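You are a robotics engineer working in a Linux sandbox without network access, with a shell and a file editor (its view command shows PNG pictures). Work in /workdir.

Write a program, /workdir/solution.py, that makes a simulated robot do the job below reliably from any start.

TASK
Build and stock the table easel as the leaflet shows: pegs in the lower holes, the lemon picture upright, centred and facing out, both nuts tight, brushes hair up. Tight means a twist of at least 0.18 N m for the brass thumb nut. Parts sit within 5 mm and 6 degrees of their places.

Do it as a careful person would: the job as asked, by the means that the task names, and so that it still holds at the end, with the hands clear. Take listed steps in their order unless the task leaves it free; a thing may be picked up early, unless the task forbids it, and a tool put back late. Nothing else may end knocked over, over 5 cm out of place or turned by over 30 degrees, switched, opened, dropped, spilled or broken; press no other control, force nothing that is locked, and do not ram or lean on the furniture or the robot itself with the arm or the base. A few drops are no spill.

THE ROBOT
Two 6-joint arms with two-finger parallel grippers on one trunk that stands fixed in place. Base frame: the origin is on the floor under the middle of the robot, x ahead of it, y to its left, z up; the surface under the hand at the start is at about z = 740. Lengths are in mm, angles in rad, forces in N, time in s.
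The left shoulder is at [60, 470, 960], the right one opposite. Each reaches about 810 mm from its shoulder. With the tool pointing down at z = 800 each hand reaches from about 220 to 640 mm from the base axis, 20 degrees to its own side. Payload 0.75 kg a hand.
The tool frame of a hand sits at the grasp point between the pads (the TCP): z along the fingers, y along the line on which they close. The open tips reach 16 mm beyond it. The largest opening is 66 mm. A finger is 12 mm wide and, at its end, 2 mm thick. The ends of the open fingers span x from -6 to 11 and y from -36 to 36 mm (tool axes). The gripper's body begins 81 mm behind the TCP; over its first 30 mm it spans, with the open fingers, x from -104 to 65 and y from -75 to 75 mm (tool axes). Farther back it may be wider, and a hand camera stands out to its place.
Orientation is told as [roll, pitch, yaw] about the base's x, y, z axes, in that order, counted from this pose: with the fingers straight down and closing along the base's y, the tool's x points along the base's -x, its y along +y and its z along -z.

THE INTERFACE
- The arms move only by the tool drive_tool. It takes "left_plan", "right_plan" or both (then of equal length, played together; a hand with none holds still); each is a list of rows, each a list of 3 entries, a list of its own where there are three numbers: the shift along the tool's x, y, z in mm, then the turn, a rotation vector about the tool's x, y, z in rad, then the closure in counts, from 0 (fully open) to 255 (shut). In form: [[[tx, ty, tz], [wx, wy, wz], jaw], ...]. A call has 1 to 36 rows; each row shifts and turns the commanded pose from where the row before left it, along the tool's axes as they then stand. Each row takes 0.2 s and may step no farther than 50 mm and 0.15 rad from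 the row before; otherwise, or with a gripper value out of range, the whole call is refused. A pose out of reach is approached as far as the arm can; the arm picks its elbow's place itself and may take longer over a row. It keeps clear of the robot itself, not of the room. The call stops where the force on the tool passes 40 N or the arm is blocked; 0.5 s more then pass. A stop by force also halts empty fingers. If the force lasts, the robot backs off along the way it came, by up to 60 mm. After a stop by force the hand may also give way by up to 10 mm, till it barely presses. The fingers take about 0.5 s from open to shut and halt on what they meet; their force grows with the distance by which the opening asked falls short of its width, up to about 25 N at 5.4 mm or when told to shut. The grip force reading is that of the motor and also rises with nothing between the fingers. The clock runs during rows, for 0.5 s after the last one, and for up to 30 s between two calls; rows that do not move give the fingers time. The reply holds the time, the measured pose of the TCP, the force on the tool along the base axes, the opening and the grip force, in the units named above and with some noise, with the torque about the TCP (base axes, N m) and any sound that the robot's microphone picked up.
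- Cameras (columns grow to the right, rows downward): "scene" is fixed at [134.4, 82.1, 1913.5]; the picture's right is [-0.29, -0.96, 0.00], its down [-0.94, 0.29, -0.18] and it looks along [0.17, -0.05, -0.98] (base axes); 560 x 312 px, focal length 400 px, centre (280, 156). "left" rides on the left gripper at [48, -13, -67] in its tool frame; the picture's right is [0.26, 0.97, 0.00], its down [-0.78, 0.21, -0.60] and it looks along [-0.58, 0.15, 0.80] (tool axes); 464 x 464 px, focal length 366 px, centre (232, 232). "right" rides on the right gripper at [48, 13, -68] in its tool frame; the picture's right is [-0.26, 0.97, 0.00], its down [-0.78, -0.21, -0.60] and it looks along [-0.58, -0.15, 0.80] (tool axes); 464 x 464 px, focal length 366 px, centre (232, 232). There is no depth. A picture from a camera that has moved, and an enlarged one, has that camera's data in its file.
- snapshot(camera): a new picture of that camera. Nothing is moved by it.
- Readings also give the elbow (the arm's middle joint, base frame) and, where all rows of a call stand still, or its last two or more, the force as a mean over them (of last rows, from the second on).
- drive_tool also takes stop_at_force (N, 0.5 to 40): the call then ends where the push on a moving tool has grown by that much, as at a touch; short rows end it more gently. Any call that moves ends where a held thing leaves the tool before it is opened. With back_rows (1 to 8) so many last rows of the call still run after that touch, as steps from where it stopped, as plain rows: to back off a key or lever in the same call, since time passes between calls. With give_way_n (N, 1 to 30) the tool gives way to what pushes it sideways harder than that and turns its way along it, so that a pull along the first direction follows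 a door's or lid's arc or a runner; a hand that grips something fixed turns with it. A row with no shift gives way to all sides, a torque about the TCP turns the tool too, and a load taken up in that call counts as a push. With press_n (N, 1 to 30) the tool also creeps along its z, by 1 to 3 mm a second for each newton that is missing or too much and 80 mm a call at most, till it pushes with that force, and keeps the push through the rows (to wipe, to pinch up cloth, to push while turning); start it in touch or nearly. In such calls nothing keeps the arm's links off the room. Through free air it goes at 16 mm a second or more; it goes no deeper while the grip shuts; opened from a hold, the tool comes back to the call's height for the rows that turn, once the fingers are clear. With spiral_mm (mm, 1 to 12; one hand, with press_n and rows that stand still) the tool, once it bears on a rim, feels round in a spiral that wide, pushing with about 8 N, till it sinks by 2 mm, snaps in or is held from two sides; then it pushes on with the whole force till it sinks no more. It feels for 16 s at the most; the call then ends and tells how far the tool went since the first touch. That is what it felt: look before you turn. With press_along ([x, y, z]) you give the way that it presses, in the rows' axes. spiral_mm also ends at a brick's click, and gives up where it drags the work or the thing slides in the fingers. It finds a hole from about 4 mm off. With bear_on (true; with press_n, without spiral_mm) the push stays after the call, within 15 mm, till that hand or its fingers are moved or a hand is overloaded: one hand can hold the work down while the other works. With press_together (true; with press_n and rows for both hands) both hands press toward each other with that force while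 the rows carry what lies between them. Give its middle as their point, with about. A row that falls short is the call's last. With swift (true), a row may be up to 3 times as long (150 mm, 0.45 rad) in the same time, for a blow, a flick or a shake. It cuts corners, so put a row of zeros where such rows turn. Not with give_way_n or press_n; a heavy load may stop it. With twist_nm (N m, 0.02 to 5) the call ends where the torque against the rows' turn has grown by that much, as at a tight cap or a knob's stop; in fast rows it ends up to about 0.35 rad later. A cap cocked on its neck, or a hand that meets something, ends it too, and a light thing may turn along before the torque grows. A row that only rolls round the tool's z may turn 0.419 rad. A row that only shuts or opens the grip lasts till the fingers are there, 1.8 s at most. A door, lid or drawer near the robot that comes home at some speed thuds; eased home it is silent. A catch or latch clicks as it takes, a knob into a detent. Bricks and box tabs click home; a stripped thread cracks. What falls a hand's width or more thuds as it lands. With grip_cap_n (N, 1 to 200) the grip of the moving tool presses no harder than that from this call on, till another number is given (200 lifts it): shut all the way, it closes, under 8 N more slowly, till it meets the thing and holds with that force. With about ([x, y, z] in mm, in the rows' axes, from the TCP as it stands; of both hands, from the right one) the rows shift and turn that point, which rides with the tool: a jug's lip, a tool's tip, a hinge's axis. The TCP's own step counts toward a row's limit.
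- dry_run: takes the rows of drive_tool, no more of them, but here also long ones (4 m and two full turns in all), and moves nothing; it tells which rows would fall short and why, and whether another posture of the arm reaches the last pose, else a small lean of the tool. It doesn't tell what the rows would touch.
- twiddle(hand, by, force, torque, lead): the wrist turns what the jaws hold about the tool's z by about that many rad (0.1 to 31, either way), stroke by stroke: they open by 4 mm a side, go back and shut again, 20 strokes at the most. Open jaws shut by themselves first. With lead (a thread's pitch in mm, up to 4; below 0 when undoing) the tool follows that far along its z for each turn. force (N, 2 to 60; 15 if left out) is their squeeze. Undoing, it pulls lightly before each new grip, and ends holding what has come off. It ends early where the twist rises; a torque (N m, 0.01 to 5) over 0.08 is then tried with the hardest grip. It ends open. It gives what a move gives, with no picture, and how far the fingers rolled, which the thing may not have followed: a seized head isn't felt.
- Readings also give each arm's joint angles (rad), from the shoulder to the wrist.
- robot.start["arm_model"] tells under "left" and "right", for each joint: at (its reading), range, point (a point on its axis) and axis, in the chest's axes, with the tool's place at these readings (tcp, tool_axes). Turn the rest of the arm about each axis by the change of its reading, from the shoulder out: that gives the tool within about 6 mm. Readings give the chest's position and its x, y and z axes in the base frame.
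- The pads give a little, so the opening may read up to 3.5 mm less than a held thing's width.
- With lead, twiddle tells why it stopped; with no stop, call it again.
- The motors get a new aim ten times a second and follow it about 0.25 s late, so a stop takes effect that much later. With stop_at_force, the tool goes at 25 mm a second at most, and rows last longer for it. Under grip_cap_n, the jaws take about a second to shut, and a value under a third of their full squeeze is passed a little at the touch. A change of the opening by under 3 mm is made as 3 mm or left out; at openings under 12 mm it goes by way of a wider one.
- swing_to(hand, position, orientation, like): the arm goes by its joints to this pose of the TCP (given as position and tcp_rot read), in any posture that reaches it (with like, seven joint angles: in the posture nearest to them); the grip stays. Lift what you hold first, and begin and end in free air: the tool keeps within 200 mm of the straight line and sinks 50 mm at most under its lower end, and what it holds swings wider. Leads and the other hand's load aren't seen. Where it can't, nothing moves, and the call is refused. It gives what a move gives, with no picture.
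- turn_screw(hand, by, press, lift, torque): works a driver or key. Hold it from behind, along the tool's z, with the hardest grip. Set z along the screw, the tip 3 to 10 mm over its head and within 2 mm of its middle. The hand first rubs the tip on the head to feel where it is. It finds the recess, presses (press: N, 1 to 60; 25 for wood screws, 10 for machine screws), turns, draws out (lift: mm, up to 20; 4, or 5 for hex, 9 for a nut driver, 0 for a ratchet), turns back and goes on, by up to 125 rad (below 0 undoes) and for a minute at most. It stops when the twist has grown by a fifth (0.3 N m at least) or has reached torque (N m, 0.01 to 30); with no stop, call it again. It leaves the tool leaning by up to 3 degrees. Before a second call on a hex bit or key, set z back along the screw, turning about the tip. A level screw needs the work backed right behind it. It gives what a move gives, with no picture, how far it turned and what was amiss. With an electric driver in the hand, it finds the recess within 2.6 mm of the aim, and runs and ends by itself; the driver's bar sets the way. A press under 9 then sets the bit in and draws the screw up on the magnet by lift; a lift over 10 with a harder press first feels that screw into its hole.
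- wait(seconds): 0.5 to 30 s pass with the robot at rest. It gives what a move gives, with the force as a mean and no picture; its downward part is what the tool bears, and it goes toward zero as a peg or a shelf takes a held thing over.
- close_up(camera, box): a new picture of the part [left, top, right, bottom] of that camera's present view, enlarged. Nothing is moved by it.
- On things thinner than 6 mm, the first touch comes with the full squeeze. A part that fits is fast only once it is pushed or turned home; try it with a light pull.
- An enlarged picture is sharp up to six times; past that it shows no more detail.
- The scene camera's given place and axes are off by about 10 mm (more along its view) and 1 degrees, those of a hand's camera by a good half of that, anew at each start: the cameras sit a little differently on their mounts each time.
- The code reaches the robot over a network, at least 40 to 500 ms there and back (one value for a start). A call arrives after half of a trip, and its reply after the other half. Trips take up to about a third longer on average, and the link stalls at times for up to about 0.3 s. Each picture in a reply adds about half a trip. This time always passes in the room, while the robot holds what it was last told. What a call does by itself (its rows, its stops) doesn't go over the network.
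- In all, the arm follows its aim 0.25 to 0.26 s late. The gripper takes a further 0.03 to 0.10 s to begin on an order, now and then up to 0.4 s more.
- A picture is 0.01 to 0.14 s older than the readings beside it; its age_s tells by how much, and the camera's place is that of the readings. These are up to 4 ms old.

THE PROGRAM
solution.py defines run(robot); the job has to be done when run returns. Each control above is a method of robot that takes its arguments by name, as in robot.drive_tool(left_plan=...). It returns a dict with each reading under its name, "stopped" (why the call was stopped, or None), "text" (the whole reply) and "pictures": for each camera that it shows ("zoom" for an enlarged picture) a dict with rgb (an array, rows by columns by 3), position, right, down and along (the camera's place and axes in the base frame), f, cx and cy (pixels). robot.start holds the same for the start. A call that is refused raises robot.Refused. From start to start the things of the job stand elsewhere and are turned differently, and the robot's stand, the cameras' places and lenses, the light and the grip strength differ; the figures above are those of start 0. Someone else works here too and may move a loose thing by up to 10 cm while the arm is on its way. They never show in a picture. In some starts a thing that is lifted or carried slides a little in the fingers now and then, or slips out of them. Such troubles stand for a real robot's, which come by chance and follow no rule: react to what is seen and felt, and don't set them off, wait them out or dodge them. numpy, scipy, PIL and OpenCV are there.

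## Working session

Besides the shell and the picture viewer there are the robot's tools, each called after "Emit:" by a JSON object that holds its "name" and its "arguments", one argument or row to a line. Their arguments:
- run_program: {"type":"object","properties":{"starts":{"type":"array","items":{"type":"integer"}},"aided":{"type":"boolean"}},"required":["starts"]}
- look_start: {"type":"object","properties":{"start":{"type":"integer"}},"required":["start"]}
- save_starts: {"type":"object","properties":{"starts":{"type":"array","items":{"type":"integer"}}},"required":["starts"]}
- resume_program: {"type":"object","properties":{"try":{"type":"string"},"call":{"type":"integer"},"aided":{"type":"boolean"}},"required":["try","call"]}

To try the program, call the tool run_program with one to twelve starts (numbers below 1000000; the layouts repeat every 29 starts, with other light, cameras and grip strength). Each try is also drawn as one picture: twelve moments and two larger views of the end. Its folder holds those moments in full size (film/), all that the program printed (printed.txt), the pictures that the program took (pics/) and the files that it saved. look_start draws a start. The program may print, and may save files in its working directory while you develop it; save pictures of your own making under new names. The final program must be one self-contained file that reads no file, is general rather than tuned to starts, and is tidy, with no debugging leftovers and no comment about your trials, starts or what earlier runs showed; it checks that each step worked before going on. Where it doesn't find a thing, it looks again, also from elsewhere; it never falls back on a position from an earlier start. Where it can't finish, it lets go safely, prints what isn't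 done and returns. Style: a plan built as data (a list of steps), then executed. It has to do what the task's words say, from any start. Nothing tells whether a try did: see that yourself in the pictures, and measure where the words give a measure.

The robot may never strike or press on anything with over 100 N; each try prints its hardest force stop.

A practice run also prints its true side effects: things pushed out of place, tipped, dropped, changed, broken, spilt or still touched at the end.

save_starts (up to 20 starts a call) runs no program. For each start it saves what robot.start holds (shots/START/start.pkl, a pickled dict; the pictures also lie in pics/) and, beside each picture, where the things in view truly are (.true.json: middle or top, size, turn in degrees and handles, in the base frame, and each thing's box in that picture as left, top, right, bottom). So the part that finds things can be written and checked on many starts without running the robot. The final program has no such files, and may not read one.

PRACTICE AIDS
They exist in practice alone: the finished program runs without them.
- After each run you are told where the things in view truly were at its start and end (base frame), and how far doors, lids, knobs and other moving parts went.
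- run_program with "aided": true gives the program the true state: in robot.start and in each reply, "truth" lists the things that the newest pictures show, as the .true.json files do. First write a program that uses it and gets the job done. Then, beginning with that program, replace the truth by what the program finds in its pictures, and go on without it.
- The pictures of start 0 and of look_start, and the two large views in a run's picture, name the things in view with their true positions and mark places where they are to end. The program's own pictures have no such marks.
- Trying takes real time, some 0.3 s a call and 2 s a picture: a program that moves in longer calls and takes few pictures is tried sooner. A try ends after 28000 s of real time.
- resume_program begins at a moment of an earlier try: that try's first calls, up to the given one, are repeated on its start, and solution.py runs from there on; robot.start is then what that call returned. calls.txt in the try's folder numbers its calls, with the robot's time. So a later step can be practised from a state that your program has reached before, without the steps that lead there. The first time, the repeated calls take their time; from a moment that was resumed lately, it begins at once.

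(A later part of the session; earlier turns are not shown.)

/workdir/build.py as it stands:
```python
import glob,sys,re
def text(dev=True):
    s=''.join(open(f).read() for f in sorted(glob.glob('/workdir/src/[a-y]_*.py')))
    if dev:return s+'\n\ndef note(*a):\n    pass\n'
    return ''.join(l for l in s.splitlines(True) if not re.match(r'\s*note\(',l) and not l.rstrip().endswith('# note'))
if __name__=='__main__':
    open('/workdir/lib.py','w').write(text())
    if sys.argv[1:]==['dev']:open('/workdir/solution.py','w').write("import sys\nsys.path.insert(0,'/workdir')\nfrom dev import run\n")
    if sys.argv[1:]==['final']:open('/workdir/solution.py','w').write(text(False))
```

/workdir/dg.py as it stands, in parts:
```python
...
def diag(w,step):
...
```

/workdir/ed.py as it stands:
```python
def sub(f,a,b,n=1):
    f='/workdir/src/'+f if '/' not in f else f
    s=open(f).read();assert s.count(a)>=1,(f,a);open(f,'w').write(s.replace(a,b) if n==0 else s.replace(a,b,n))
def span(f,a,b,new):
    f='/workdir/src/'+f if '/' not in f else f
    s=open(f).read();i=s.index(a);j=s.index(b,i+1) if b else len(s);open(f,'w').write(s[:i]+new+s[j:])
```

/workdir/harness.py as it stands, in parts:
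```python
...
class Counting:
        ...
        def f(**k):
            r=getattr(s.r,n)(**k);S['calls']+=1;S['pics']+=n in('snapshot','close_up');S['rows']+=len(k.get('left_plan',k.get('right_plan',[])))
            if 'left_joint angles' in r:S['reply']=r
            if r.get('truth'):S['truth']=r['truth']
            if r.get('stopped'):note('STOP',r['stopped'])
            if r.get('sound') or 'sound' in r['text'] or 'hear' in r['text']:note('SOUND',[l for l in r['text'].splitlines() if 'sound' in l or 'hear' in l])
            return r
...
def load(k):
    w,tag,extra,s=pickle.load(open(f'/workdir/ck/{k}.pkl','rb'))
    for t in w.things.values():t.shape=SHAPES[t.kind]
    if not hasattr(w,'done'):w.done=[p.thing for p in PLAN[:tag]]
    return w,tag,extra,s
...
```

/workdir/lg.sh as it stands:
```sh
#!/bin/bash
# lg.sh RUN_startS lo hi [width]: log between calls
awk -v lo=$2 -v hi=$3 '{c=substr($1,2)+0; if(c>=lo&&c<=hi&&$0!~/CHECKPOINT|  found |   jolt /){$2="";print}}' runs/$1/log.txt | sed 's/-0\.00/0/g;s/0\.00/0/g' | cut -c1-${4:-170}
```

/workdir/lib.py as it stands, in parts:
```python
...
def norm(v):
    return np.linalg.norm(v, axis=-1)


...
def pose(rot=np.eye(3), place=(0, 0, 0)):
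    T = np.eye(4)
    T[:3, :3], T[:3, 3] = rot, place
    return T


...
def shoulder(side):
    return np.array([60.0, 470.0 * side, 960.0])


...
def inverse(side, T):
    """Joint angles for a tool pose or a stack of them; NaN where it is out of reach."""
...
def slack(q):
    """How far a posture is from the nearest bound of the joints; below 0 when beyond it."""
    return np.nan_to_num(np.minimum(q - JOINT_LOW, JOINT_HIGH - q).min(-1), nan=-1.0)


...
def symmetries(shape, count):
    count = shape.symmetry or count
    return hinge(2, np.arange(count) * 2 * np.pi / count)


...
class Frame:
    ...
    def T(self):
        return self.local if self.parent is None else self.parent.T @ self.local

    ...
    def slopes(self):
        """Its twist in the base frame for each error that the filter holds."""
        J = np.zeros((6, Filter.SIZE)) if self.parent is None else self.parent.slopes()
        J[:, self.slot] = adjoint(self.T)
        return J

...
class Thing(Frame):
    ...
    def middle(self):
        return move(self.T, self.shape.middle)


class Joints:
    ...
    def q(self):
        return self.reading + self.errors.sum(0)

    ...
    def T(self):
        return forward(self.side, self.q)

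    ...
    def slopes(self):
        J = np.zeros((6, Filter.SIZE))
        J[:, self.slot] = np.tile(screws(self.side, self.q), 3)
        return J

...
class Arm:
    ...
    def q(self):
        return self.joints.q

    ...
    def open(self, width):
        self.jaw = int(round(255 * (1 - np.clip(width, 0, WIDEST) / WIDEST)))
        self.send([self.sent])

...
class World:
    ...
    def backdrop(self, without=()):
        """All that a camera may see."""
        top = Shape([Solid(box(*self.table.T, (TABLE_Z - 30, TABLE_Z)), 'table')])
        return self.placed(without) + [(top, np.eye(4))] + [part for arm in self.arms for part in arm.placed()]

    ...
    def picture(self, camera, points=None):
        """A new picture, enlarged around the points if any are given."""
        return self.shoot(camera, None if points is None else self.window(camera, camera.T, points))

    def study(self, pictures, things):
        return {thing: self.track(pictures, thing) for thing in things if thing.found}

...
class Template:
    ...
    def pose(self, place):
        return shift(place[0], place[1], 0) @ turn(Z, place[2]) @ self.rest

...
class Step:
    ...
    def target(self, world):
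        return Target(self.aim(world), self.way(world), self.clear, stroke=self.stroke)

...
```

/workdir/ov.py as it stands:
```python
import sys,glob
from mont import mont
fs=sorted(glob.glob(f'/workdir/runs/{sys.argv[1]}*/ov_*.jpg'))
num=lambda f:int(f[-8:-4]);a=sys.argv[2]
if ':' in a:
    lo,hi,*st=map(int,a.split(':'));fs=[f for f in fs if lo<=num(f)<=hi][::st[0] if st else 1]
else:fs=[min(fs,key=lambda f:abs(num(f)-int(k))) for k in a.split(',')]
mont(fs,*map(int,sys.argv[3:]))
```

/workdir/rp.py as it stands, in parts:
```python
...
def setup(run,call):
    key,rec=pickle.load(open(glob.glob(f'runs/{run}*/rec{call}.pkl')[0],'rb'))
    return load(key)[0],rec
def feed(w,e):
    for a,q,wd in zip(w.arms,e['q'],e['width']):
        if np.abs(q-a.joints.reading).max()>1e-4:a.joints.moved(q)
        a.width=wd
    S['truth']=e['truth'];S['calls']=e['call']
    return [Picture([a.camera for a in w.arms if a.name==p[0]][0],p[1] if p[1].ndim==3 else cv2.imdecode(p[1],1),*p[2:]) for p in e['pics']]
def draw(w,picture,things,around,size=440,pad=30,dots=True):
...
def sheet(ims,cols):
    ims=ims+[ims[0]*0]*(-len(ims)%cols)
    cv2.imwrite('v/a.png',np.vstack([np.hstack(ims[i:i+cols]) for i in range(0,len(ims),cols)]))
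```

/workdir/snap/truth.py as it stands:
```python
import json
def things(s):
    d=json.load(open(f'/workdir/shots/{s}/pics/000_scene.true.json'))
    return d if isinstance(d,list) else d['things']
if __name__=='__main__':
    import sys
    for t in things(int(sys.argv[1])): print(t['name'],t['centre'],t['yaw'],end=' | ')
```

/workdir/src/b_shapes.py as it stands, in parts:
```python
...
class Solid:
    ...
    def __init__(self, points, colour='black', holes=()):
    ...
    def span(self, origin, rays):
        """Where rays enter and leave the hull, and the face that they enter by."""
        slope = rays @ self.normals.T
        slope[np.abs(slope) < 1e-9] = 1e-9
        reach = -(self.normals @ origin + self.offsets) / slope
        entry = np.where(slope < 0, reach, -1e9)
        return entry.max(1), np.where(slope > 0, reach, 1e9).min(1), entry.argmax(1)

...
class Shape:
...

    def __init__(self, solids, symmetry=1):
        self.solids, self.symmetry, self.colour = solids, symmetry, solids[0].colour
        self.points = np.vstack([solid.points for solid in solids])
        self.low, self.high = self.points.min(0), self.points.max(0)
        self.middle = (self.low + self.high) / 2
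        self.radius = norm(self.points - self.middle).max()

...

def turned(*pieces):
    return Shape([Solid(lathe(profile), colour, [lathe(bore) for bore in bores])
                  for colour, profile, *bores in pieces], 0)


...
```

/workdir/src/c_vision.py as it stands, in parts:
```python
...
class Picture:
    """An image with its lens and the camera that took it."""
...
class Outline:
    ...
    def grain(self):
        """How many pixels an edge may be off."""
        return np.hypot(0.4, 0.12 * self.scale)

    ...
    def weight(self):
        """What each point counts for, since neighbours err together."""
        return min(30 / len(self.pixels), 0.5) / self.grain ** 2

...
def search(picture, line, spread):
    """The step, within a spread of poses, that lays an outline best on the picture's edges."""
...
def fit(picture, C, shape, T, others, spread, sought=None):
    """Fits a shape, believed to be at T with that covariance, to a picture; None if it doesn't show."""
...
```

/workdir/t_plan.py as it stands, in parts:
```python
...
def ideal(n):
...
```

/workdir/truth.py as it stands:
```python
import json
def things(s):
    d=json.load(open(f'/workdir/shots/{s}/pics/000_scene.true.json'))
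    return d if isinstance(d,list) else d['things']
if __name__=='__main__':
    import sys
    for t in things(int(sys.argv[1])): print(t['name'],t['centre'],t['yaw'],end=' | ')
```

```bash
cd /workdir; python3 - <<'E'
import pickle
s=pickle.load(open('shots/0/start.pkl','rb'))
m=s['arm_model']['left']
for j in (m['joints'] if isinstance(m,dict) and 'joints' in m else m):print(j if not isinstance(m,dict) or 'joints' in m else (j,m[j]))
E
cat > t_a.py <<'E'
from rp import *
from truth import things
import t_plan
for n in range(20):
    try:w=t_plan.ideal(n)
    except Exception as e:print(n,'no',repr(e));continue
    out=[]
    for t in w.things.values():
        if t.found and t.kind not in('base','leaflet','holder','rack'):
            d=min(norm(t.middle[:2]-shoulder(s)[:2]) for s in(1,-1))
            if d>620:out.append('%s %d(%d,%d)'%(t.name,d,*t.middle[:2]))
    print(n,w['base'].T[:2,3],out,[t.name for t in w.things.values() if not t.found])
E
OMP_NUM_THREADS=1 python3 t_a.py
```

```text
('at', [0.97861, 0.62971, 0.0, 0.97424, 0.00209, 1.56172, 0.9711])
('range', [[-3.05433, 3.05433], [-1.81514, 1.22173], [0.0, 0.0], [0.03491, 3.10669], [-3.05433, 3.05433], [-1.8326, 2.19911], [-3.05433, 3.05433]])
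('point', [[60.0, 470.0, -48.0], [60.0, 470.0, 0.0], [60.0, 470.0, 0.0], [185.5, 283.5, 207.4], [297.0, 117.6, 200.7], [352.8, 34.7, 197.4], [351.2, 36.7, 92.7]])
('axis', [[0.0, 0.0, -1.0], [0.8297, 0.5581, 0.0], [0.0, 0.0, 0.0], [0.8297, 0.5581, 0.0], [-0.5578, 0.8293, 0.0332], [0.8297, 0.5582, -0.002], [0.0152, -0.0189, 0.9997]])
('slides', [False, False, False, False, False, False, False])
('tcp', [349.9, 38.5, -2.3])
('tool_axes', [[-0.9999, 0.0065, 0.0145], [0.0068, 0.9998, 0.0188], [-0.0144, 0.0189, -0.9997]])
0 [464.  50.] [] []
1 [514. 100.] ['peg 1 700(703,-193)'] ['peg 2']
2 [514. 100.] ['canvas 720(701,-142)', 'nut 2 684(719,-286)'] []
3 [514. 100.] ['canvas 694(703,-208)'] []
4 [514. 100.] [] ['peg 1', 'peg 2']
5 [564. 150.] ['canvas 658(630,-140)'] []
6 [564. 150.] ['canvas 727(706,-135)', 'nut 2 669(617,-98)', 'peg 1 646(568,-70)'] []
7 [514.  50.] ['canvas 712(691,-140)'] []
8 [514.   0.] ['yellow pot 662(662,-193)'] ['peg 1', 'peg 2']
9 [514. 150.] ['canvas 650(635,-165)', 'nut 2 656(570,-56)'] ['peg 2']
10 [514. 150.] ['canvas 672(637,-125)'] ['peg 2']
11 [564.  50.] ['canvas 751(744,-158)'] []
12 [464. -50.] ['peg 2 643(593,-109)'] []
13 no KeyError(13)
14 [514. 150.] ['canvas 729(694,-109)', 'peg 1 641(627,-170)'] []
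15 [614.  50.] ['canvas 651(683,-279)'] ['peg 2']
16 [514. 200.] ['canvas 723(662,-68)', 'nut 1 702(635,66)', 'peg 1 630(632,205)'] []
17 no KeyError(17)
18 no KeyError(18)
19 no KeyError(19)
```

```bash
cd /workdir; for f in runs/036_start{2,3,8,9,12}/log.txt runs/03[0-5]*/log.txt; do awk '/STEP nut . Threading/{f=1;printf "\n%s: ",FILENAME} /STEP nut . Tight/{f=0} f&&/ push /{printf "push %s ",$5} f&&/watch lift/{printf "w%s/%s ",$5,$7}' $f; done | cut -c1-260
```

```text
runs/036_start2/log.txt: w27.6/1.36 w12.8/0.52 push 10.90 w6.4/0.92 w6.4/0.86 w6.8/0.99 
runs/036_start2/log.txt: w26.5/1.89 w13.0/0.70 push 12.36 w12.5/7.25 w15.2/6.95 push 12.87 w12.6/4.05 w13.6/1.88 push 10.97 w6.9/1.39 w7.3/0.69 w6.6/1.19 
runs/036_start3/log.txt: w24.7/2.49 w16.7/1.03 push 11.52 w6.9/0.76 w7.1/0.17 w7.0/0.72 
runs/036_start3/log.txt: 
runs/036_start8/log.txt: w31.4/1.42 w28.1/1.14 w11.9/0.33 push 7.24 w7.1/2.15 w6.3/1.84 w5.5/1.16 
runs/036_start8/log.txt: w26.8/3.08 w13.4/1.22 push 12.80 w13.1/2.75 w13.0/2.00 push 12.46 w13.4/1.05 w16.3/0.78 push 12.55 w12.6/0.99 w15.3/1.88 push 12.38 w12.7/0.85 w14.7/0.30 push 13.33 w12.6/0.61 w13.2/1.00 push 11.99 w12.5/0.60 w14.2/1.53 push 12.37 w13.
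runs/036_start9/log.txt: w29.1/1.77 w13.7/1.47 push 10.51 w6.6/0.24 w6.6/0.24 w6.7/0.37 
runs/036_start9/log.txt: w27.8/1.78 w16.2/0.05 push 9.70 w7.4/1.00 w7.4/2.17 w7.2/2.21 
runs/036_start12/log.txt: w24.9/1.54 w13.4/2.69 push 13.26 w7.1/0.65 w7.0/0.40 w6.9/1.28 
runs/036_start12/log.txt: w25.7/3.96 w13.9/1.06 push 9.90 w10.7/0.63 w7.2/0.57 w7.1/1.17 
runs/034_start4/log.txt: w27.9/5.59 w14.6/1.89 push 10.66 w6.9/1.84 w6.8/1.80 w7.3/1.64 
```

```bash
cd /workdir; ./lg.sh 036_start8 1449 1616 150 | grep -v views; ./lg.sh 036_start2 1 2000 150 | awk '/STEP nut 2 Threading/{f=1} /STEP nut 2 Tight/{f=0} f'
```

```text
c1449  STEP nut 2 Threading
c1449  take nut 2 right 11.07 lean 0 open 53.50 pad (0 0 13.00) along (0.12 0.66 -0.74) table
c1453  hover True 0.73 (0.15 -0.35 -2.67 -0.02 0 0)
c1455  near True 0.74 (0.20 -0.52 -2.85 -0.03 0 0)
c1459  at (0.03 0.81 -0.61 0 0 0)
c1460  shut 24.30 25.50 (0.11 -0.43 -0.57 0 0 0)
c1462  held True 0.63 24.30 (0.39 -0.24 -2.14 -0.80 0.82 -0.66)
c1469  down (-0.80 0.87 0.80 0 0 0)
c1472  left True 0.63 (0.76 -0.86 0.02 0 0 0)
c1473  take nut 2 left 5.66 lean 0 open 53.50 pad (0 0 13.00) along (-0.08 -0.86 -0.50) fitted
c1477  missed base 0.34 0.65 0.01
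c1477  hover True 0.89 (-1.03 1.34 -0.05 0 0 0)
c1479  near True 0.71 (-0.98 1.47 -0.05 0 0 0)
c1481  at (-0.12 0.38 -0.13 0 0 0)
c1482  shut 24.60 25.50 (0.66 1.36 -0.14 0 0 0)
c1484  held True 0.94 24.60 (0.20 0.02 0.51 0.47 -1.03 -0.72)
c1493  watch lift 26.8 miss 3.08 (-2.92 -1.86 -0.09 1.55 -0.90 0.78) [0.75 0.58 0.40] +++
c1494  align 1 13.03 0.58
c1496  watch lift 13.4 miss 1.22 (0.25 1.19 0.02 0 0.04 0.19) [0.90 0.67 0.40] ++
c1498  align 2 14.89 0.33
c1499  push 9.20 12.80 (2.04 -0.77 6.92 -0.14 7.25 -4.20)
c1502  watch lift 13.1 miss 2.75 (0.75 -2.65 -0.01 0.45 0.10 -0.02) [0.91 0.46 0.40] ++
c1505  align 2 12.68 0.11
c1507  watch lift 13.0 miss 2.00 (0.69 -1.87 0 0 0.24 -0.25) [0.89 0.23 0.40] ++
c1511  align 4 13.31 1.43
c1512  push 9.20 12.46 (0.06 -3.69 11.97 4.33 2.98 -8.29)
c1515  watch lift 13.4 miss 1.05 (1.04 0.10 0.03 0.71 -0.32 0.13) [0.87 0.57 0.40] ++
c1520  align 4 15.80 0.26
c1525  watch lift 16.3 miss 0.78 (0.56 -0.45 0.01 -0.68 -0.58 -0.06) [0.73 0.34 0.40] +++
c1529  align 4 15.48 1.16
c1530  push 9.20 12.55 (0.44 -0.46 7.85 -3.56 -2.36 0.89)
c1533  watch lift 12.6 miss 0.99 (-0.33 0.94 0.01 -0.66 -0.85 0.11) [0.84 0.33 0.40] ++
c1538  align 4 14.93 0.65
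c1540  watch lift 15.3 miss 1.88 (1.34 -1.34 0.01 -0.09 0.39 0.03) [0.77 0.36 0.40] ++
c1543  align 3 16.82 0.55
c1544  push 9.20 12.38 (1.02 1.24 4.72 -1.22 1.35 -3.47)
c1547  watch lift 12.7 miss 0.85 (-0.42 0.74 0.01 -0.58 -0.72 -0.23) [0.82 0.40 0.40] ++
c1549  align 1 14.07 0.54
c1551  watch lift 14.7 miss 0.30 (0.31 0.05 0.01 -0.03 0.53 -0.13) [0.82 0.45 0.40] ++
c1552  push 9.20 13.33 (1.72 -1.33 10.88 0.40 -0.53 -0.06)
c1555  watch lift 12.6 miss 0.61 (-0.11 0.60 0.01 -0.41 -0.35 0.33) [0.86 0.40 0.40] ++
c1560  align 4 13.61 0.85
c1564  watch lift 13.2 miss 1.00 (0.91 0.41 0.03 0.99 0.33 0.43) [0.72 0.36 0.40] +++
c1568  align 4 14.45 0.46
c1569  push 9.20 11.99 (0.95 -1.46 5.50 -7.82 4.06 8.09)
c1572  watch lift 12.5 miss 0.60 (-0.59 -0.10 -0.01 -1.09 -0.28 0.05) [0.83 0.44 0.40] ++
c1577  align 4 13.96 1.58
c1579  watch lift 14.2 miss 1.53 (1.53 0.06 0.04 -0.51 -0.20 0.14) [0.80 0.37 0.40] ++
c1582  align 3 15.03 0.18
c1583  push 9.20 12.37 (1.21 -0.21 6.04 -7.68 -1.22 -2.24)
c1586  watch lift 13.1 miss 3.83 (-2.71 -2.72 -0.15 0.61 -0.79 -0.38) [0.88 0.42 0.40] ++
c1588  align 1 15.06 0.51
c1590  watch lift 14.8 miss 4.34 (1.72 4.02 0.14 -0.80 0.03 0.03) [0.68 0.30 0.40] ++
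c1592  align 2 14.17 0.55
c1593  push 9.20 12.68 (0 -1.24 8.51 -5.20 -0.68 0.17)
c1596  watch lift 12.3 miss 1.95 (-0.88 1.74 0.01 -0.09 -0.48 -0.07) [0.85 0.33 0.40] ++
c1598  align 1 15.71 0.50
c1602  watch lift 15.1 miss 4.52 (-0.57 4.53 -0.01 -1.09 -0.11 0.09) [0.69 0.46 0.40] +++
c1603  align 1 15.37 0.53
c1604  push 9.20 9.49 (-0.36 0 0.59 1.25 0.95 -1.95)
c1607  watch lift 10.8 miss 0.68 (-0.68 -0.04 -0.02 0.26 -0.34 0.32) [0.75 0.43 0.40] ++
c1610  watch lift 7.0 miss 0.39 (-0.38 -0.11 -0.01 0.14 -0.34 -0.04) [0.81 0.57 0.40] ++
c1615  watch lift 6.5 miss 1.01 (-0.76 0.66 -0.02 -0.16 0.03 -0.18) [0.65 0.30 0.40] +++
c1615  truth [[[565.00 119.00 1019.00] -75.00]] [[[528.00 48.00 899.00] -91.00]] [[[514.00 0 767.00] -90]]
c1616  STEP nut 2 Tightening
c1616  strokes [[2.40 inf] [2.00 1.73] [1.70 1.48] [1.40 1.49] [1.10 1.48] [0.80 0.85] [0.60 0.40] [0.40 0.34]] 2.00
c904  STEP nut 2 Threading
c904  take nut 2 right 9.09 lean 0 open 53.50 pad (0 0 13.00) along (-0.23 0.63 -0.74) table
c908  hover True 0.83 (0.01 0 0 0 0 0)
c910  near True 0.90 (0.01 -0.03 0.01 0 0 0)
c914  at (-0.51 -0.46 -0.13 0 0 0)
c915  shut 24.60 25.50 (-0.05 0.02 0.07 0 0 0)
c917  held True 0.96 24.60 (-0.56 0.14 -1.30 0.38 0.37 -0.19)
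c923  down (-1.19 -1.51 0.58 0 0 0)
c926  left True 0.91 (-0.07 -0.44 0.02 0.02 0.01 0.01)
c927  take nut 2 left 3.42 lean 0 open 53.50 pad (0 0 13.00) along (-0.17 -0.47 -0.87) fitted
c933  hover True 0.71 (0.34 -0.29 0.18 0.01 -0.01 0)
c935  near True 0.78 (0.31 -2.24 -0.81 0.04 -0.01 0.01)
c939  at (0.61 0.80 0.03 0 0 0)
c940  shut 24.60 25.50 (1.72 1.80 0.01 0 0.01 0)
c942  held True 0.91 24.60 (1.84 0.18 -1.15 0.26 0.29 -0.09)
c946  views 30 (1.34 1.34 1.35 1.35)
c950  watch lift 26.5 miss 1.89 (1.48 -0.94 0.04 0.24 -0.80 -1.14) [0.75 0.45 0.40] +++
c953  align 3 12.41 0.33
c955  watch lift 13.0 miss 0.70 (-0.58 -0.38 -0.01 -0.32 0.38 -0.09) [0.76 0.53 0.40] ++
c959  align 4 17.17 1.16
c960  push 9.20 12.36 (-2.06 13.32 -13.09 0.51 8.85 1.46)
c963  watch lift 12.5 miss 7.25 (-5.15 5.11 -0.20 -0.33 -0.54 2.10) [0.92 0.23 0.40] ++
c968  align 4 15.10 1.61
c970  watch lift 15.2 miss 6.95 (4.65 -5.17 0.11 -0.20 0.51 -0.74) [0.82 0.52 0.40] ++
c974  align 4 14.19 0.95
c975  push 9.20 12.87 (1.65 4.08 2.28 0.74 5.70 1.71)
c978  watch lift 12.6 miss 4.05 (-2.84 2.89 -0.09 -0.18 -0.83 1.08) [0.90 0.21 0.40] ++
c983  align 4 11.65 1.38
c983  views 30 (2.79 2.80 2.82 2.82)
c987  watch lift 13.6 miss 1.88 (1.74 -0.68 0.03 0.95 -1.16 0.23) [0.75 0.50 0.40] +++
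c989  align 2 15.26 0.37
c990  push 9.20 10.97 (1.93 2.67 -1.06 -2.18 7.81 1.84)
c993  watch lift 6.9 miss 1.39 (0.10 1.38 -0.02 0.22 0.05 0.53) [0.85 0.47 0.40] ++
c995  watch lift 7.3 miss 0.69 (0.29 0.62 -0.01 0.16 -0.11 0.63) [0.83 0.57 0.40] ++
c1000  watch lift 6.6 miss 1.19 (1.17 -0.17 0.02 0.36 -0.08 0.72) [0.76 0.21 0.40] +++
c1000  truth [[[565.00 220 1019.00] -175.00]] [[[529.00 150 901.00] -90]] [[[514.00 100 767.00] -90]]
```

```bash
cd /workdir; cat mont.py; python3 ov.py 036_start8 1495,1496,1506,1523,1524,1550,1551,1589 4 400
```

```text
import sys,glob,cv2,numpy as np
def mont(files,cols=6,size=260,out='/workdir/v/a.png'):
    ims=[]
    for f in files:
        im=cv2.imread(f) if isinstance(f,str) else np.ascontiguousarray(f[...,::-1])
        im=cv2.resize(im,(size,size*im.shape[0]//im.shape[1]),interpolation=cv2.INTER_AREA)
        if isinstance(f,str):cv2.putText(im,f.split('/')[-1][:-4],(3,14),0,.45,(0,255,255),1)
        ims.append(im)
    h=max(i.shape[0] for i in ims);ims=[np.pad(i,((0,h-i.shape[0]),(0,0),(0,0))) for i in ims]
    ims+=[ims[0]*0]*(-len(ims)%cols)
    cv2.imwrite(out,np.vstack([np.hstack(ims[i:i+cols]) for i in range(0,len(ims),cols)]))
if __name__=='__main__':
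    fs=[f for f in sorted(glob.glob(f'/workdir/runs/{sys.argv[1]}*/pics/*.png')) if '/000_' not in f]
    mont(eval('fs['+sys.argv[2]+']') if ':' in sys.argv[2] else [fs[int(k)] for k in sys.argv[2].split(',')],*map(int,sys.argv[3:]))
```

View /workdir/v/a.png

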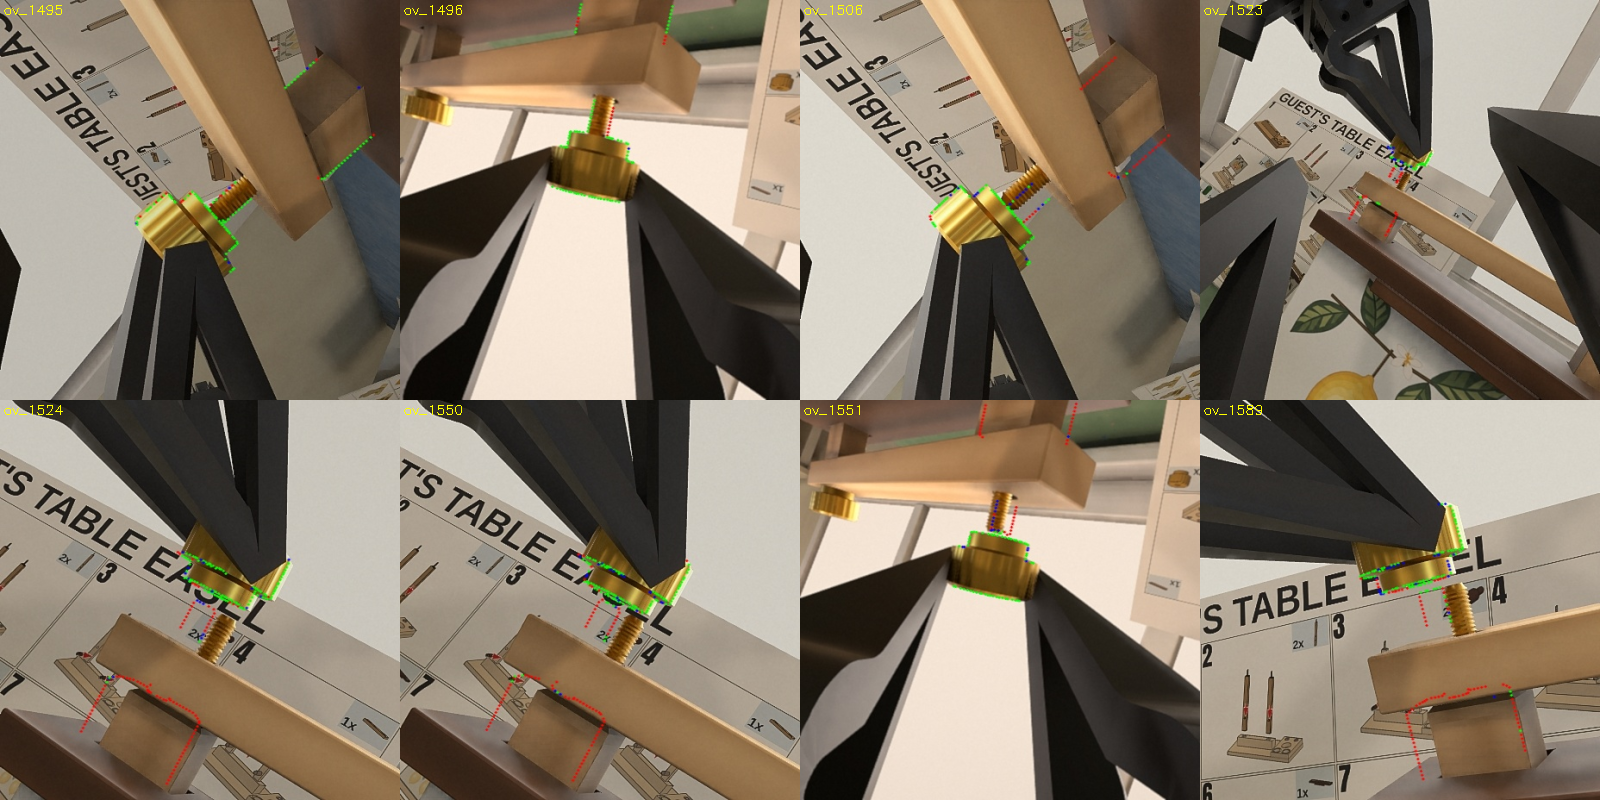

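```bash
cd /workdir; grep -n "hover\|near\|left \|held" runs/036_start11/log.txt | awk -F'[c ]' '$2>600' | head -24 | cut -c1-110; cat > t_a.py <<'E'
from rp import *
ims=[]
for call in (602,626):
    w,rec=setup('036_start11',call)
    for e in rec[:5]:
        p=feed(w,e)[0];th=w['nut 1']
        if 'nut 1' not in e['things']:continue
        w.study([p],[w[n] for n in e['things']])
        ims+=[draw(w,p,[th],th,390,12,False),draw(w,p,[th],th,390,12)]
    
sheet(ims[:8],4)
E
OMP_NUM_THREADS=1 python3 t_a.py
```

```text
320:c606 p274 hover True 0.66 (0.19 0.06 -2.26 -0.01 0.02 0.00)
321:c608 p275 near True 0.80 (0.04 0.01 -1.84 -0.01 0.02 0.00)
324:c614 p276 held True 0.79 25.00 (-1.19 -0.12 -1.36 0.42 -0.43 0.21)
328:c625 p278 left False 0.47 (0.00 0.00 0.00 0.00 0.00 0.00)
333:c629 p279 hover False 0.35 (0.00 0.00 0.00 0.00 0.00 0.00)
336:c632 p280 hover True 0.53 (-1.38 -0.85 0.00 0.00 -0.00 0.00)
337:c634 p281 near True 0.57 (-1.39 -0.76 -0.01 0.00 0.00 0.00)
340:c638 p282 held False 0.42 24.60 (1.12 0.72 -0.44 0.81 -2.49 -0.02)
343:c645 p284 left True 0.49 (-0.05 0.68 0.00 -0.00 -0.00 0.00)
346:c649 p285 hover True 0.54 (0.01 -0.03 -0.00 0.00 0.00 -0.00)
348:c651 p286 near True 0.71 (1.60 1.75 -2.21 -0.01 0.01 -0.00)
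351:c655 p287 held True 0.50 24.60 (2.97 0.84 -4.36 1.12 -4.49 -0.28)
355:c665 p289 left False 0.47 (0.00 0.00 0.00 0.00 0.00 0.00)
358:c669 p290 hover True 0.49 (0.27 -0.47 0.00 0.00 0.00 -0.00)
359:c671 p291 near True 0.58 (0.24 -0.44 -0.02 0.00 0.00 -0.00)
363:c676 p292 held True 0.84 24.60 (-1.73 0.02 0.42 0.57 1.74 0.14)
366:c684 p294 left True 0.51 (0.90 0.94 0.02 0.00 -0.00 0.00)
370:c688 p295 hover True 0.50 (-0.17 -0.02 0.00 0.00 0.00 -0.00)
372:c690 p296 near True 0.75 (0.53 1.30 -1.92 -0.01 0.01 0.00)
375:c697 p297 held True 0.52 24.60 (1.10 0.71 -4.95 1.26 -4.68 -0.15)
377:c704 p299 left True 0.48 (0.67 0.22 -0.01 -0.00 -0.00 -0.00)
380:c708 p300 hover True 0.49 (-0.03 -0.00 0.01 0.00 -0.00 -0.00)
381:c710 p301 near True 0.56 (-0.03 0.03 0.01 0.00 0.00 0.00)
384:c714 p302 held False 0.38 24.30 (0.64 0.00 -0.01 -0.00 0.12 -0.00)
c606 p0     jolt rack [0.78 0.80]
c606 p0     jolt nut 1 [0.55 0.58]
c625 p0     jolt base [0.72 0.74]
c629 p0     jolt ledge [0.79 0.83]
c632 p0     jolt base [0.61 0.64]
```

View /workdir/v/a.png

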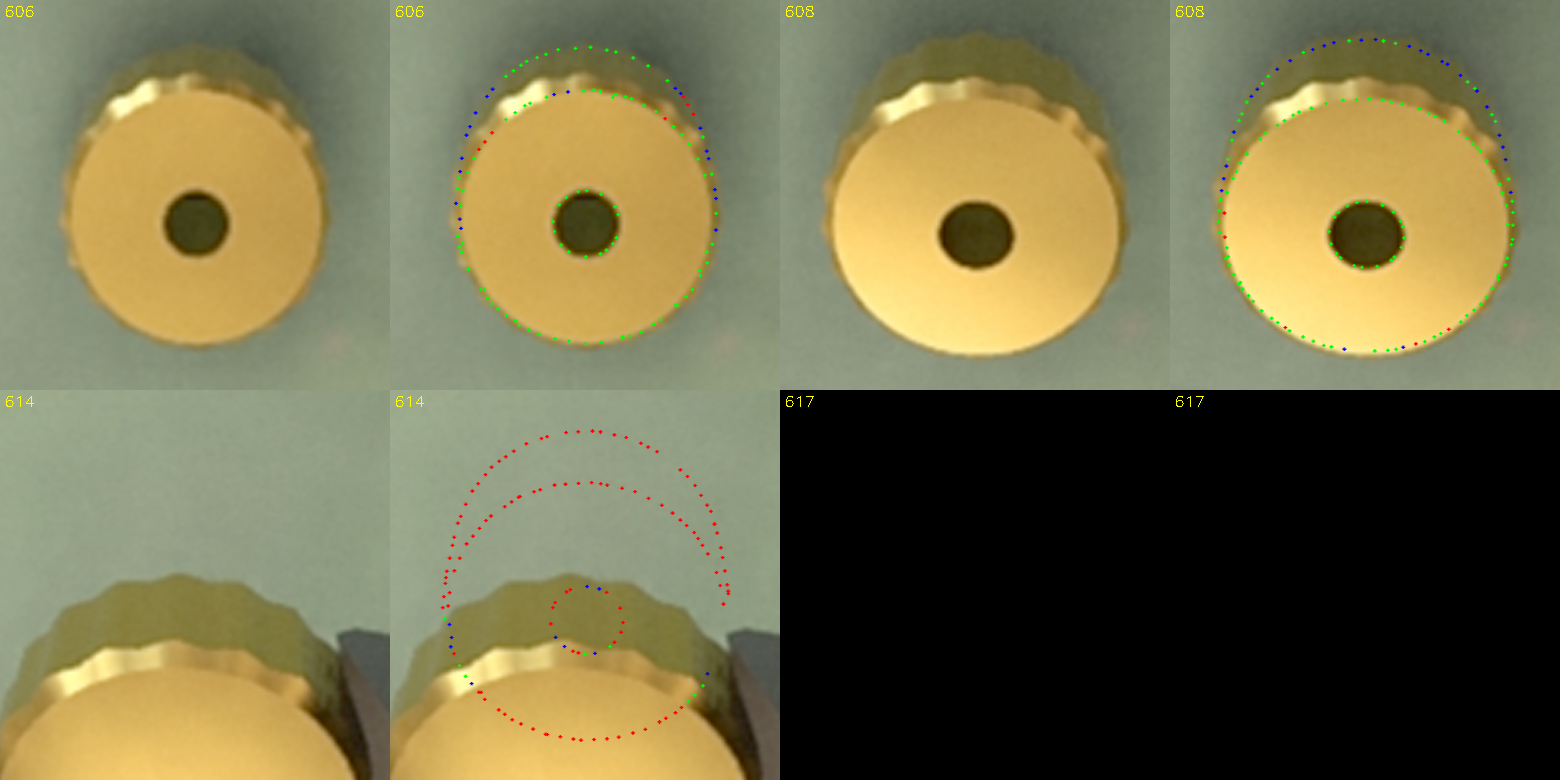

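```bash
cd /workdir; sed -n 55,214p src/c_vision.py
```

```text
            entry, leave, face = solid.span(start, along[close])
            shade = 0.2 * (solid.normals[face] @ T[2, :3] - 1)
            for hole in solid.holes:
                first, last, _ = hole.span(start, along[close])
                through = (first <= entry + 0.01) & (last > entry)
                entry, shade = np.where(through, last, entry), np.where(through, IN_HOLE, shade)
            met = (entry < leave - 0.01) & (entry > 0) & (entry < depth[near[close]])
            i = near[close][met]
            depth[i], paint[i], shades[i], who[i] = entry[met], PAINTS[solid.colour], shade[met], k
    return depth, paint, shades, who


@dataclass
class Outline:
    """Points on a shape's visible edges: where they should show, and how they move with its pose."""
    pixels: np.ndarray
    across: np.ndarray
    contrast: np.ndarray
    slopes: np.ndarray
    scale: float
    outward: np.ndarray = None

    @property
    def grain(self):
        """How many pixels an edge may be off."""
        return np.hypot(0.4, 0.12 * self.scale)

    @property
    def weight(self):
        """What each point counts for, since neighbours err together."""
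        return min(30 / len(self.pixels), 0.5) / self.grain ** 2

    def weights(self, trust):
        """The same as a matrix, for points trusted that much, allowing that the shape looks swollen or shrunk."""
        each = self.weight * trust
        common = each * self.outward
        return np.diag(each) - np.outer(common, common) / (common @ self.outward + (1.5 * self.grain) ** -2)


def outline(picture, C, shape, T, others, count=240):
    """The outline of a shape at T among others, seen from C; None where too little of it shows."""
    local = inv(C) @ T
    eye, edges = inv(local)[:3, 3], []
    for solid in shape.solids:
        facing = np.sum((eye - solid.edges[:, :1]) * solid.faces, 2) > 0
        edges.append(solid.edges[(facing[:, 0] != facing[:, 1]) | (facing.all(1) & solid.sharp)])
        edges += [hole.edges[hole.sharp] for hole in solid.holes]
    edges = np.vstack(edges)
    lengths = norm(edges[:, 1] - edges[:, 0])
    run = (np.arange(8 * count) + 0.5) / (8 * count) * lengths.sum()
    ends = np.cumsum(lengths)
    k = np.searchsorted(ends, run)
    along = (edges[k, 1] - edges[k, 0]) / lengths[k, None]
    points = edges[k, 1] - along * (ends[k] - run)[:, None]
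    seen = move(local, points)
    pixels = picture.pixels(seen)
    tangent = picture.pixels(move(local, points + 0.1 * along)) - pixels
    i = np.flatnonzero((seen[:, 2] > 15) & picture.holds(pixels, 4) & (norm(tangent) * seen[:, 2] > 0.025 * picture.focal))
    i = i[np.sort(np.unique(np.floor(pixels[i] / 2) @ (1, 4096), return_index=True)[1])]
    if len(i) < 10:
        return None
    i = i[np.unique(np.linspace(0, len(i) - 1, 2 * count).astype(int))]
    points, seen, pixels, across = points[i], seen[i], pixels[i], unit(tangent[i])[:, ::-1] * (1, -1)
    rays = picture.rays(np.vstack([pixels - 1.2 * across, pixels + 1.2 * across])) @ C[:3, :3].T
    depth, paint, shade, who = (a.reshape(2, -1) for a in cast(C[:3, 3], rays, [(shape, T)] + others))
    beyond = (depth - norm(seen)) / (1.5 + 6 * norm(seen) / picture.focal) / np.where(who == 0, 1 if shape.symmetry else 3, 1)
    contrast = np.diff(TONES[paint] + shade[..., None] * X, axis=0)[0]
    contrast[(paint == PAINTS['brass']).any(0) & (norm(contrast) > 0.07)] = np.nan
    keep = ((beyond.min(0) > -1) & (np.abs(beyond).min(0) < 1) & (who == 0).any(0)
            & ~(norm(contrast) < 0.07) & (paint != PAINTS['black']).all(0))
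    if keep.sum() < 10:
        return None
    pull = np.c_[across, -np.sum(across * seen[:, :2], 1) / seen[:, 2]] * picture.focal / seen[:, 2:] @ local[:3, :3]
    return Outline(pixels[keep], across[keep], unit(contrast[keep]), np.c_[pull, np.cross(points, pull)][keep],
                   picture.focal / np.median(seen[keep, 2]), np.diff(1.0 * (who == 0), axis=0)[0, keep])


def responses(picture, line, reach, step=1):
    """Across each point of an outline: how well the picture shows its contrast there, and any contrast."""
    offsets = step * np.arange(-reach - 1, reach + 2)[None, :, None] * line.across[:, None]
    sideways = 1.5 * step * line.across[:, None, ::-1] * (1, -1)
    profile = sum(picture.sample(line.pixels[:, None] + offsets + k * sideways, step) for k in (-1, 0, 1)) / 3
    tones = tone(profile)
    change = (tones[:, 2:] - tones[:, :-2]) / 2
    match = np.sum(change * line.contrast[:, None], 2)
    score = np.where(np.isnan(match), 0.7 * norm(change), np.maximum(match, 0) ** 2 / (norm(change) + 1e-6))
    return score, norm(profile[:, 2:] - profile[:, :-2])


def find_edges(picture, line, reach):
    """How many pixels off each point its edge is found, and how clearly."""
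    score, raw = responses(picture, line, reach)
    offsets, rows = np.arange(-reach, reach + 1), np.arange(len(score))
    inner, peaks = score[:, 1:-1], np.zeros_like(score)
    peaks[:, 1:-1] = inner * ((inner >= score[:, :-2]) & (inner > score[:, 2:]))
    k = (np.sqrt(np.minimum(peaks, 0.12)) * np.exp(-0.5 * (offsets / (0.8 * reach)) ** 2)).argmax(1)
    clarity = np.clip((peaks[rows, k] - 0.008) / 0.025, 0, 1)
    k = np.clip(k, 2, len(offsets) - 3)
    k = k + np.stack([raw[rows, k - 1], raw[rows, k], raw[rows, k + 1]]).argmax(0) - 1
    a, b, c = raw[rows, k - 1], raw[rows, k], raw[rows, k + 1]
    return offsets[k] + np.clip((a - c) / (2 * np.minimum(a - 2 * b + c, -1e-6)), -1, 1), clarity


DRAWS = np.random.default_rng(0).standard_normal((2400, 6))


def search(picture, line, spread):
    """The step, within a spread of poses, that lays an outline best on the picture's edges."""
    thin = slice(None, None, len(line.pixels) // 120 + 1)
    line = Outline(line.pixels[thin], line.across[thin], line.contrast[thin], line.slopes[thin], line.scale)
    J, prior = line.slopes, np.linalg.inv(spread)
    sway = np.sqrt(np.sum(J @ spread * J, 1).max())
    if sway < 1.2:
        return np.zeros(6)
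    step = int(sway / 10) + 1
    reach = int(3.5 * sway / step) + 4
    score = np.minimum(responses(picture, line, reach, step)[0] / 0.05, 1)
    steps = DRAWS @ np.linalg.cholesky(spread).T * np.linspace(0, 1.5, len(DRAWS))[:, None] ** 0.3
    for width in np.geomspace(max(sway / step / 2.5, 1), 0.7, 4):
        smooth = gaussian_filter1d(score, width, axis=1) * (1 + width / 1.5) ** 0.7
        at = np.clip(np.rint(steps @ J.T / step).astype(int) + reach, 0, 2 * reach)
        merit = 40 * smooth[np.arange(len(J)), at].mean(1) - 0.5 * np.sum(steps @ prior * steps, 1)
        best = steps[np.argsort(-merit)[:24]]
        narrower = np.linalg.inv(prior + 3 * J.T @ J / len(J) / (width * step) ** 2)
        steps = np.vstack([best, np.repeat(best, 50, 0) + DRAWS[:1200] @ np.linalg.cholesky(narrower).T * 0.7])
    return best[0]


@dataclass
class Fit:
    """A pose found in a picture, the share of its outline's points that were seen there, and what that tells."""
    T: np.ndarray
    quality: float
    count: int
    information: np.ndarray


def fit(picture, C, shape, T, others, spread, sought=None):
    """Fits a shape, believed to be at T with that covariance, to a picture; None if it doesn't show."""
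    line = outline(picture, C, shape, T, others)
    if line is None:
        return None
    prior, step = np.linalg.inv(spread), search(picture, line, spread if sought is None else sought)
    for reach in (5, 4, 3):
        line = outline(picture, C, shape, nudge(T, step), others)
        if line is None:
            return None
        error, clarity = find_edges(picture, line, reach)
        J, more = line.slopes, np.zeros(6)
        for width in np.linspace(reach / 2, max(reach / 4, 1.5 * line.grain), 4):
            pull = J.T @ line.weights(clarity / (1 + ((error - J @ more) / width) ** 2) ** 2)
            information = pull @ J
            more = np.linalg.solve(information + prior, pull @ error - prior @ step)
        step = step + more
        if reach < 5 and np.abs(J @ more).max() < 0.4:
            break
    good = (clarity > 0.3) & (np.abs(error - J @ more) < 2 * line.grain)
    ways = (line.across @ np.array([np.cos(np.arange(12) * np.pi / 12), np.sin(np.arange(12) * np.pi / 12)])) ** 4
    worst = ((good @ ways + 3 * good.mean()) / (ways.sum(0) + 3)).min()
    return Fit(nudge(T, step), (good.mean() + worst) / 2, len(good), information)
```

```bash
cd /workdir; python3 - <<'E'
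from ed import *
sub('c_vision.py',"    scale: float\n    outward","    grain: float\n    outward")
span('c_vision.py',"    @property\n    def grain(self):","    @property\n    def weight(self):","")
sub('c_vision.py','''"""Points on a shape's visible edges: where they should show, and how they move with its pose."""''','''"""Points on a shape's visible edges: where they should show, how they move with its pose, and by how
    many pixels they may be off."""''')
sub('c_vision.py',"picture.focal / np.median(seen[keep, 2]), np.diff","np.hypot(0.4, shape.roughness * picture.focal / np.median(seen[keep, 2])),\n                   np.diff")
sub('c_vision.py',"line.slopes[thin], line.scale)","line.slopes[thin], line.grain)")
sub('b_shapes.py',"def __init__(self, solids, symmetry=1):\n        self.solids, self.symmetry, self.colour = solids, symmetry, solids[0].colour","def __init__(self, solids, symmetry=1, roughness=0.12):\n        self.solids, self.symmetry, self.roughness, self.colour = solids, symmetry, roughness, solids[0].colour")
sub('b_shapes.py',"def turned(*pieces):","def turned(*pieces, roughness=0.12):")
sub('b_shapes.py',"for colour, profile, *bores in pieces], 0)","for colour, profile, *bores in pieces], 0, roughness)")
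E
grep -n "\.scale" src/*.py; python3 build.py; cat > t_a.py <<'E'
from rp import *
import re
cases=[]
for run in ['036_start11','036_start2','036_start3','036_start8','036_start9','036_start12','036_start7']:
    L=open(f'runs/{run}/log.txt').read().splitlines();ck=None;n=0
    for l in L:
        if 'CHECKPOINT' in l:ck=int(l.split()[0][1:])
        m=re.search(r'take (nut \d)',l)
        if m and n<3:
            n+=1
            try:w,rec=setup(run,ck)
            except Exception as e:continue
            th=w[m.group(1)]
            for e in rec[:2]:
                p=feed(w,e)[0];w.study([p],[w[k] for k in e['things']])
                cases.append((p,p.camera.T.copy(),th.T.copy(),w.backdrop([th])))
pickle.dump([(Picture(None,p.rgb,p.focal,p.centre+.5),C,T,o) for p,C,T,o in cases],open('nutcases.pkl','wb'))
sp=np.diag([1,1,1,.01,.01,.01])**2
for r,zc,rt,ro in [(13,15.2,12.5,.12),(13,15.2,12.5,.2),(13,14.6,12.3,.2),(13.1,14.4,12.2,.2),(13.2,14.6,12.3,.2),(13,14.6,12.1,.2),(13,14.6,12.3,.12),(13.1,14.6,12.4,.25)]:
    sh=turned(('brass',[(5,r),(zc,r),(16,rt)],[(5,3.3),(16,3.3)]),('brass',[(0,8.8),(5,8.8)],[(0,3.3),(5,3.3)]),roughness=ro)
    fs=[fit(p,C,sh,T,o,sp) for p,C,T,o in cases];q=np.array([f.quality for f in fs if f])
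    print(r,zc,rt,ro,len(q),'mean %.2f'%q.mean(),np.sort(q)[:8])
E
OMP_NUM_THREADS=1 python3 t_a.py | grep -v jolt
```

```text
13 15.2 12.5 0.12 40 mean 0.75 [0.46 0.46 0.48 0.48 0.56 0.56 0.57 0.61]
13 15.2 12.5 0.2 40 mean 0.83 [0.58 0.58 0.66 0.66 0.67 0.67 0.71 0.71]
13 14.6 12.3 0.2 40 mean 0.84 [0.65 0.65 0.65 0.67 0.67 0.68 0.69 0.7 ]
13.1 14.4 12.2 0.2 40 mean 0.85 [0.61 0.61 0.63 0.63 0.64 0.65 0.65 0.68]
13.2 14.6 12.3 0.2 40 mean 0.83 [0.59 0.59 0.59 0.59 0.6  0.61 0.66 0.66]
13 14.6 12.1 0.2 40 mean 0.85 [0.59 0.64 0.67 0.67 0.67 0.68 0.68 0.68]
13 14.6 12.3 0.12 40 mean 0.79 [0.49 0.49 0.56 0.6  0.6  0.61 0.62 0.62]
13.1 14.6 12.4 0.25 40 mean 0.85 [0.64 0.64 0.67 0.67 0.69 0.69 0.69 0.69]
```

```bash
cd /workdir; cat > t_a.py <<'E'
from rp import *
w=load('1317.5_0.19_0.70')[0];th=w['nut 1'];G=GRASPS['nut'];tg=PLAN[8].target(w)
for side in(1,-1):
  tools=tg.T@symmetries(th.shape,72)@G.T[:,None]
  q=inverse(side,tools);s=slack(q)
  for g in range(14,32,1):
    k=s[g].argmax();print(side,6*(g//2),''.join('#' if x>.1 else '+' if x>.02 else '.' for x in s[g]),q[g,k])
E
OMP_NUM_THREADS=1 python3 t_a.py | cut -c1-140
```

```text
1 42 ........................................................................ [0.55  nan  nan  nan  nan  nan]
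1 42 ........................................................................ [0.55  nan  nan  nan  nan  nan]
1 48 ........................................................................ [0.54  nan  nan  nan  nan  nan]
1 48 ........................................................................ [0.54  nan  nan  nan  nan  nan]
1 54 ........................+##...+#+....................................... [ 0.72  0.83  0.59 -0.19  0.95 -2.77]
1 54 .........................+#####+........................................ [ 0.64  0.83  0.59  0.14  0.91 -0.04]
1 60 ......................+####+..#####..................................... [0.56 0.76 0.82 0.59 0.76 2.56]
1 60 .......................###########...................................... [ 0.64  0.73  0.84  0.17  0.67 -0.07]
1 66 .....................#######..######.................................... [0.53 0.74 0.92 0.87 0.69 2.26]
1 66 .....................+##############.................................... [ 0.76  0.73  0.88 -0.55  0.65  0.74]
1 72 ....................#######+.++######................................... [0.5  0.76 0.97 1.16 0.7  1.96]
1 72 ....................+######+++#######................................... [ 0.8   0.73  0.94 -0.86  0.63  1.06]
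1 78 ...................+######+....+######.................................. [0.49 0.74 1.07 1.42 0.65 1.7 ]
1 78 ....................######+....+#####+.................................. [ 0.5   0.74  1.04  1.38  0.66 -1.4 ]
1 84 ...................########....+######.................................. [ 0.85  0.74  1.07 -1.44  0.65 -1.5 ]
1 84 ...................#######+....+######.................................. [ 0.49  0.74  1.12  1.66  0.65 -1.66]
1 90 ...................#########.+########+................................. [ 0.86  0.75  1.12 -1.68  0.68 -1.26]
1 90 ...................#########..+#######+................................. [ 0.86  0.75  1.11 -1.66  0.67  1.85]
-1 42 ........................................................................ [0.61  nan  nan  nan  nan  nan]
-1 42 ........................................................................ [0.61  nan  nan  nan  nan  nan]
-1 48 ........................................................................ [0.6 nan nan nan nan nan]
-1 48 ........................................................................ [0.6 nan nan nan nan nan]
-1 54 ........................................................................ [0.59  nan  nan  nan  nan  nan]
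-1 54 ........................................................................ [0.6 nan nan nan nan nan]
-1 60 ........................................................................ [ 0.72  1.01  0.32  0.06  0.89 -3.07]
-1 60 ........................................................................ [0.59  nan  nan  nan  nan  nan]
-1 66 .........................................+#+..##+....................... [0.64 0.91 0.61 0.56 0.68 2.65]
-1 66 ..........................................+####+........................ [ 0.7   0.89  0.6   0.23  0.63 -0.12]
-1 72 ........................................####.+####+..................... [ 0.82  0.86  0.72 -0.61  0.57 -2.36]
-1 72 ........................................##########...................... [ 0.64  0.86  0.74  0.74  0.52 -0.67]
-1 78 .......................................####...+####+.................... [ 0.86  0.87  0.77 -0.96  0.56 -2.01]
-1 78 .......................................####+..+####..................... [ 0.61  0.86  0.82  1.16  0.5  -1.1 ]
-1 84 ......................................####+....#####.................... [ 0.87  0.86  0.86 -1.29  0.51 -1.68]
-1 84 ......................................####+....#####.................... [ 0.86  0.86  0.84 -1.25  0.51  1.41]
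-1 90 .....................................+####+...+#####+................... [ 0.87  0.86  0.93 -1.63  0.51 -1.35]
-1 90 ......................................####+...+#####+................... [ 0.87  0.86  0.91 -1.59  0.51  1.75]
```

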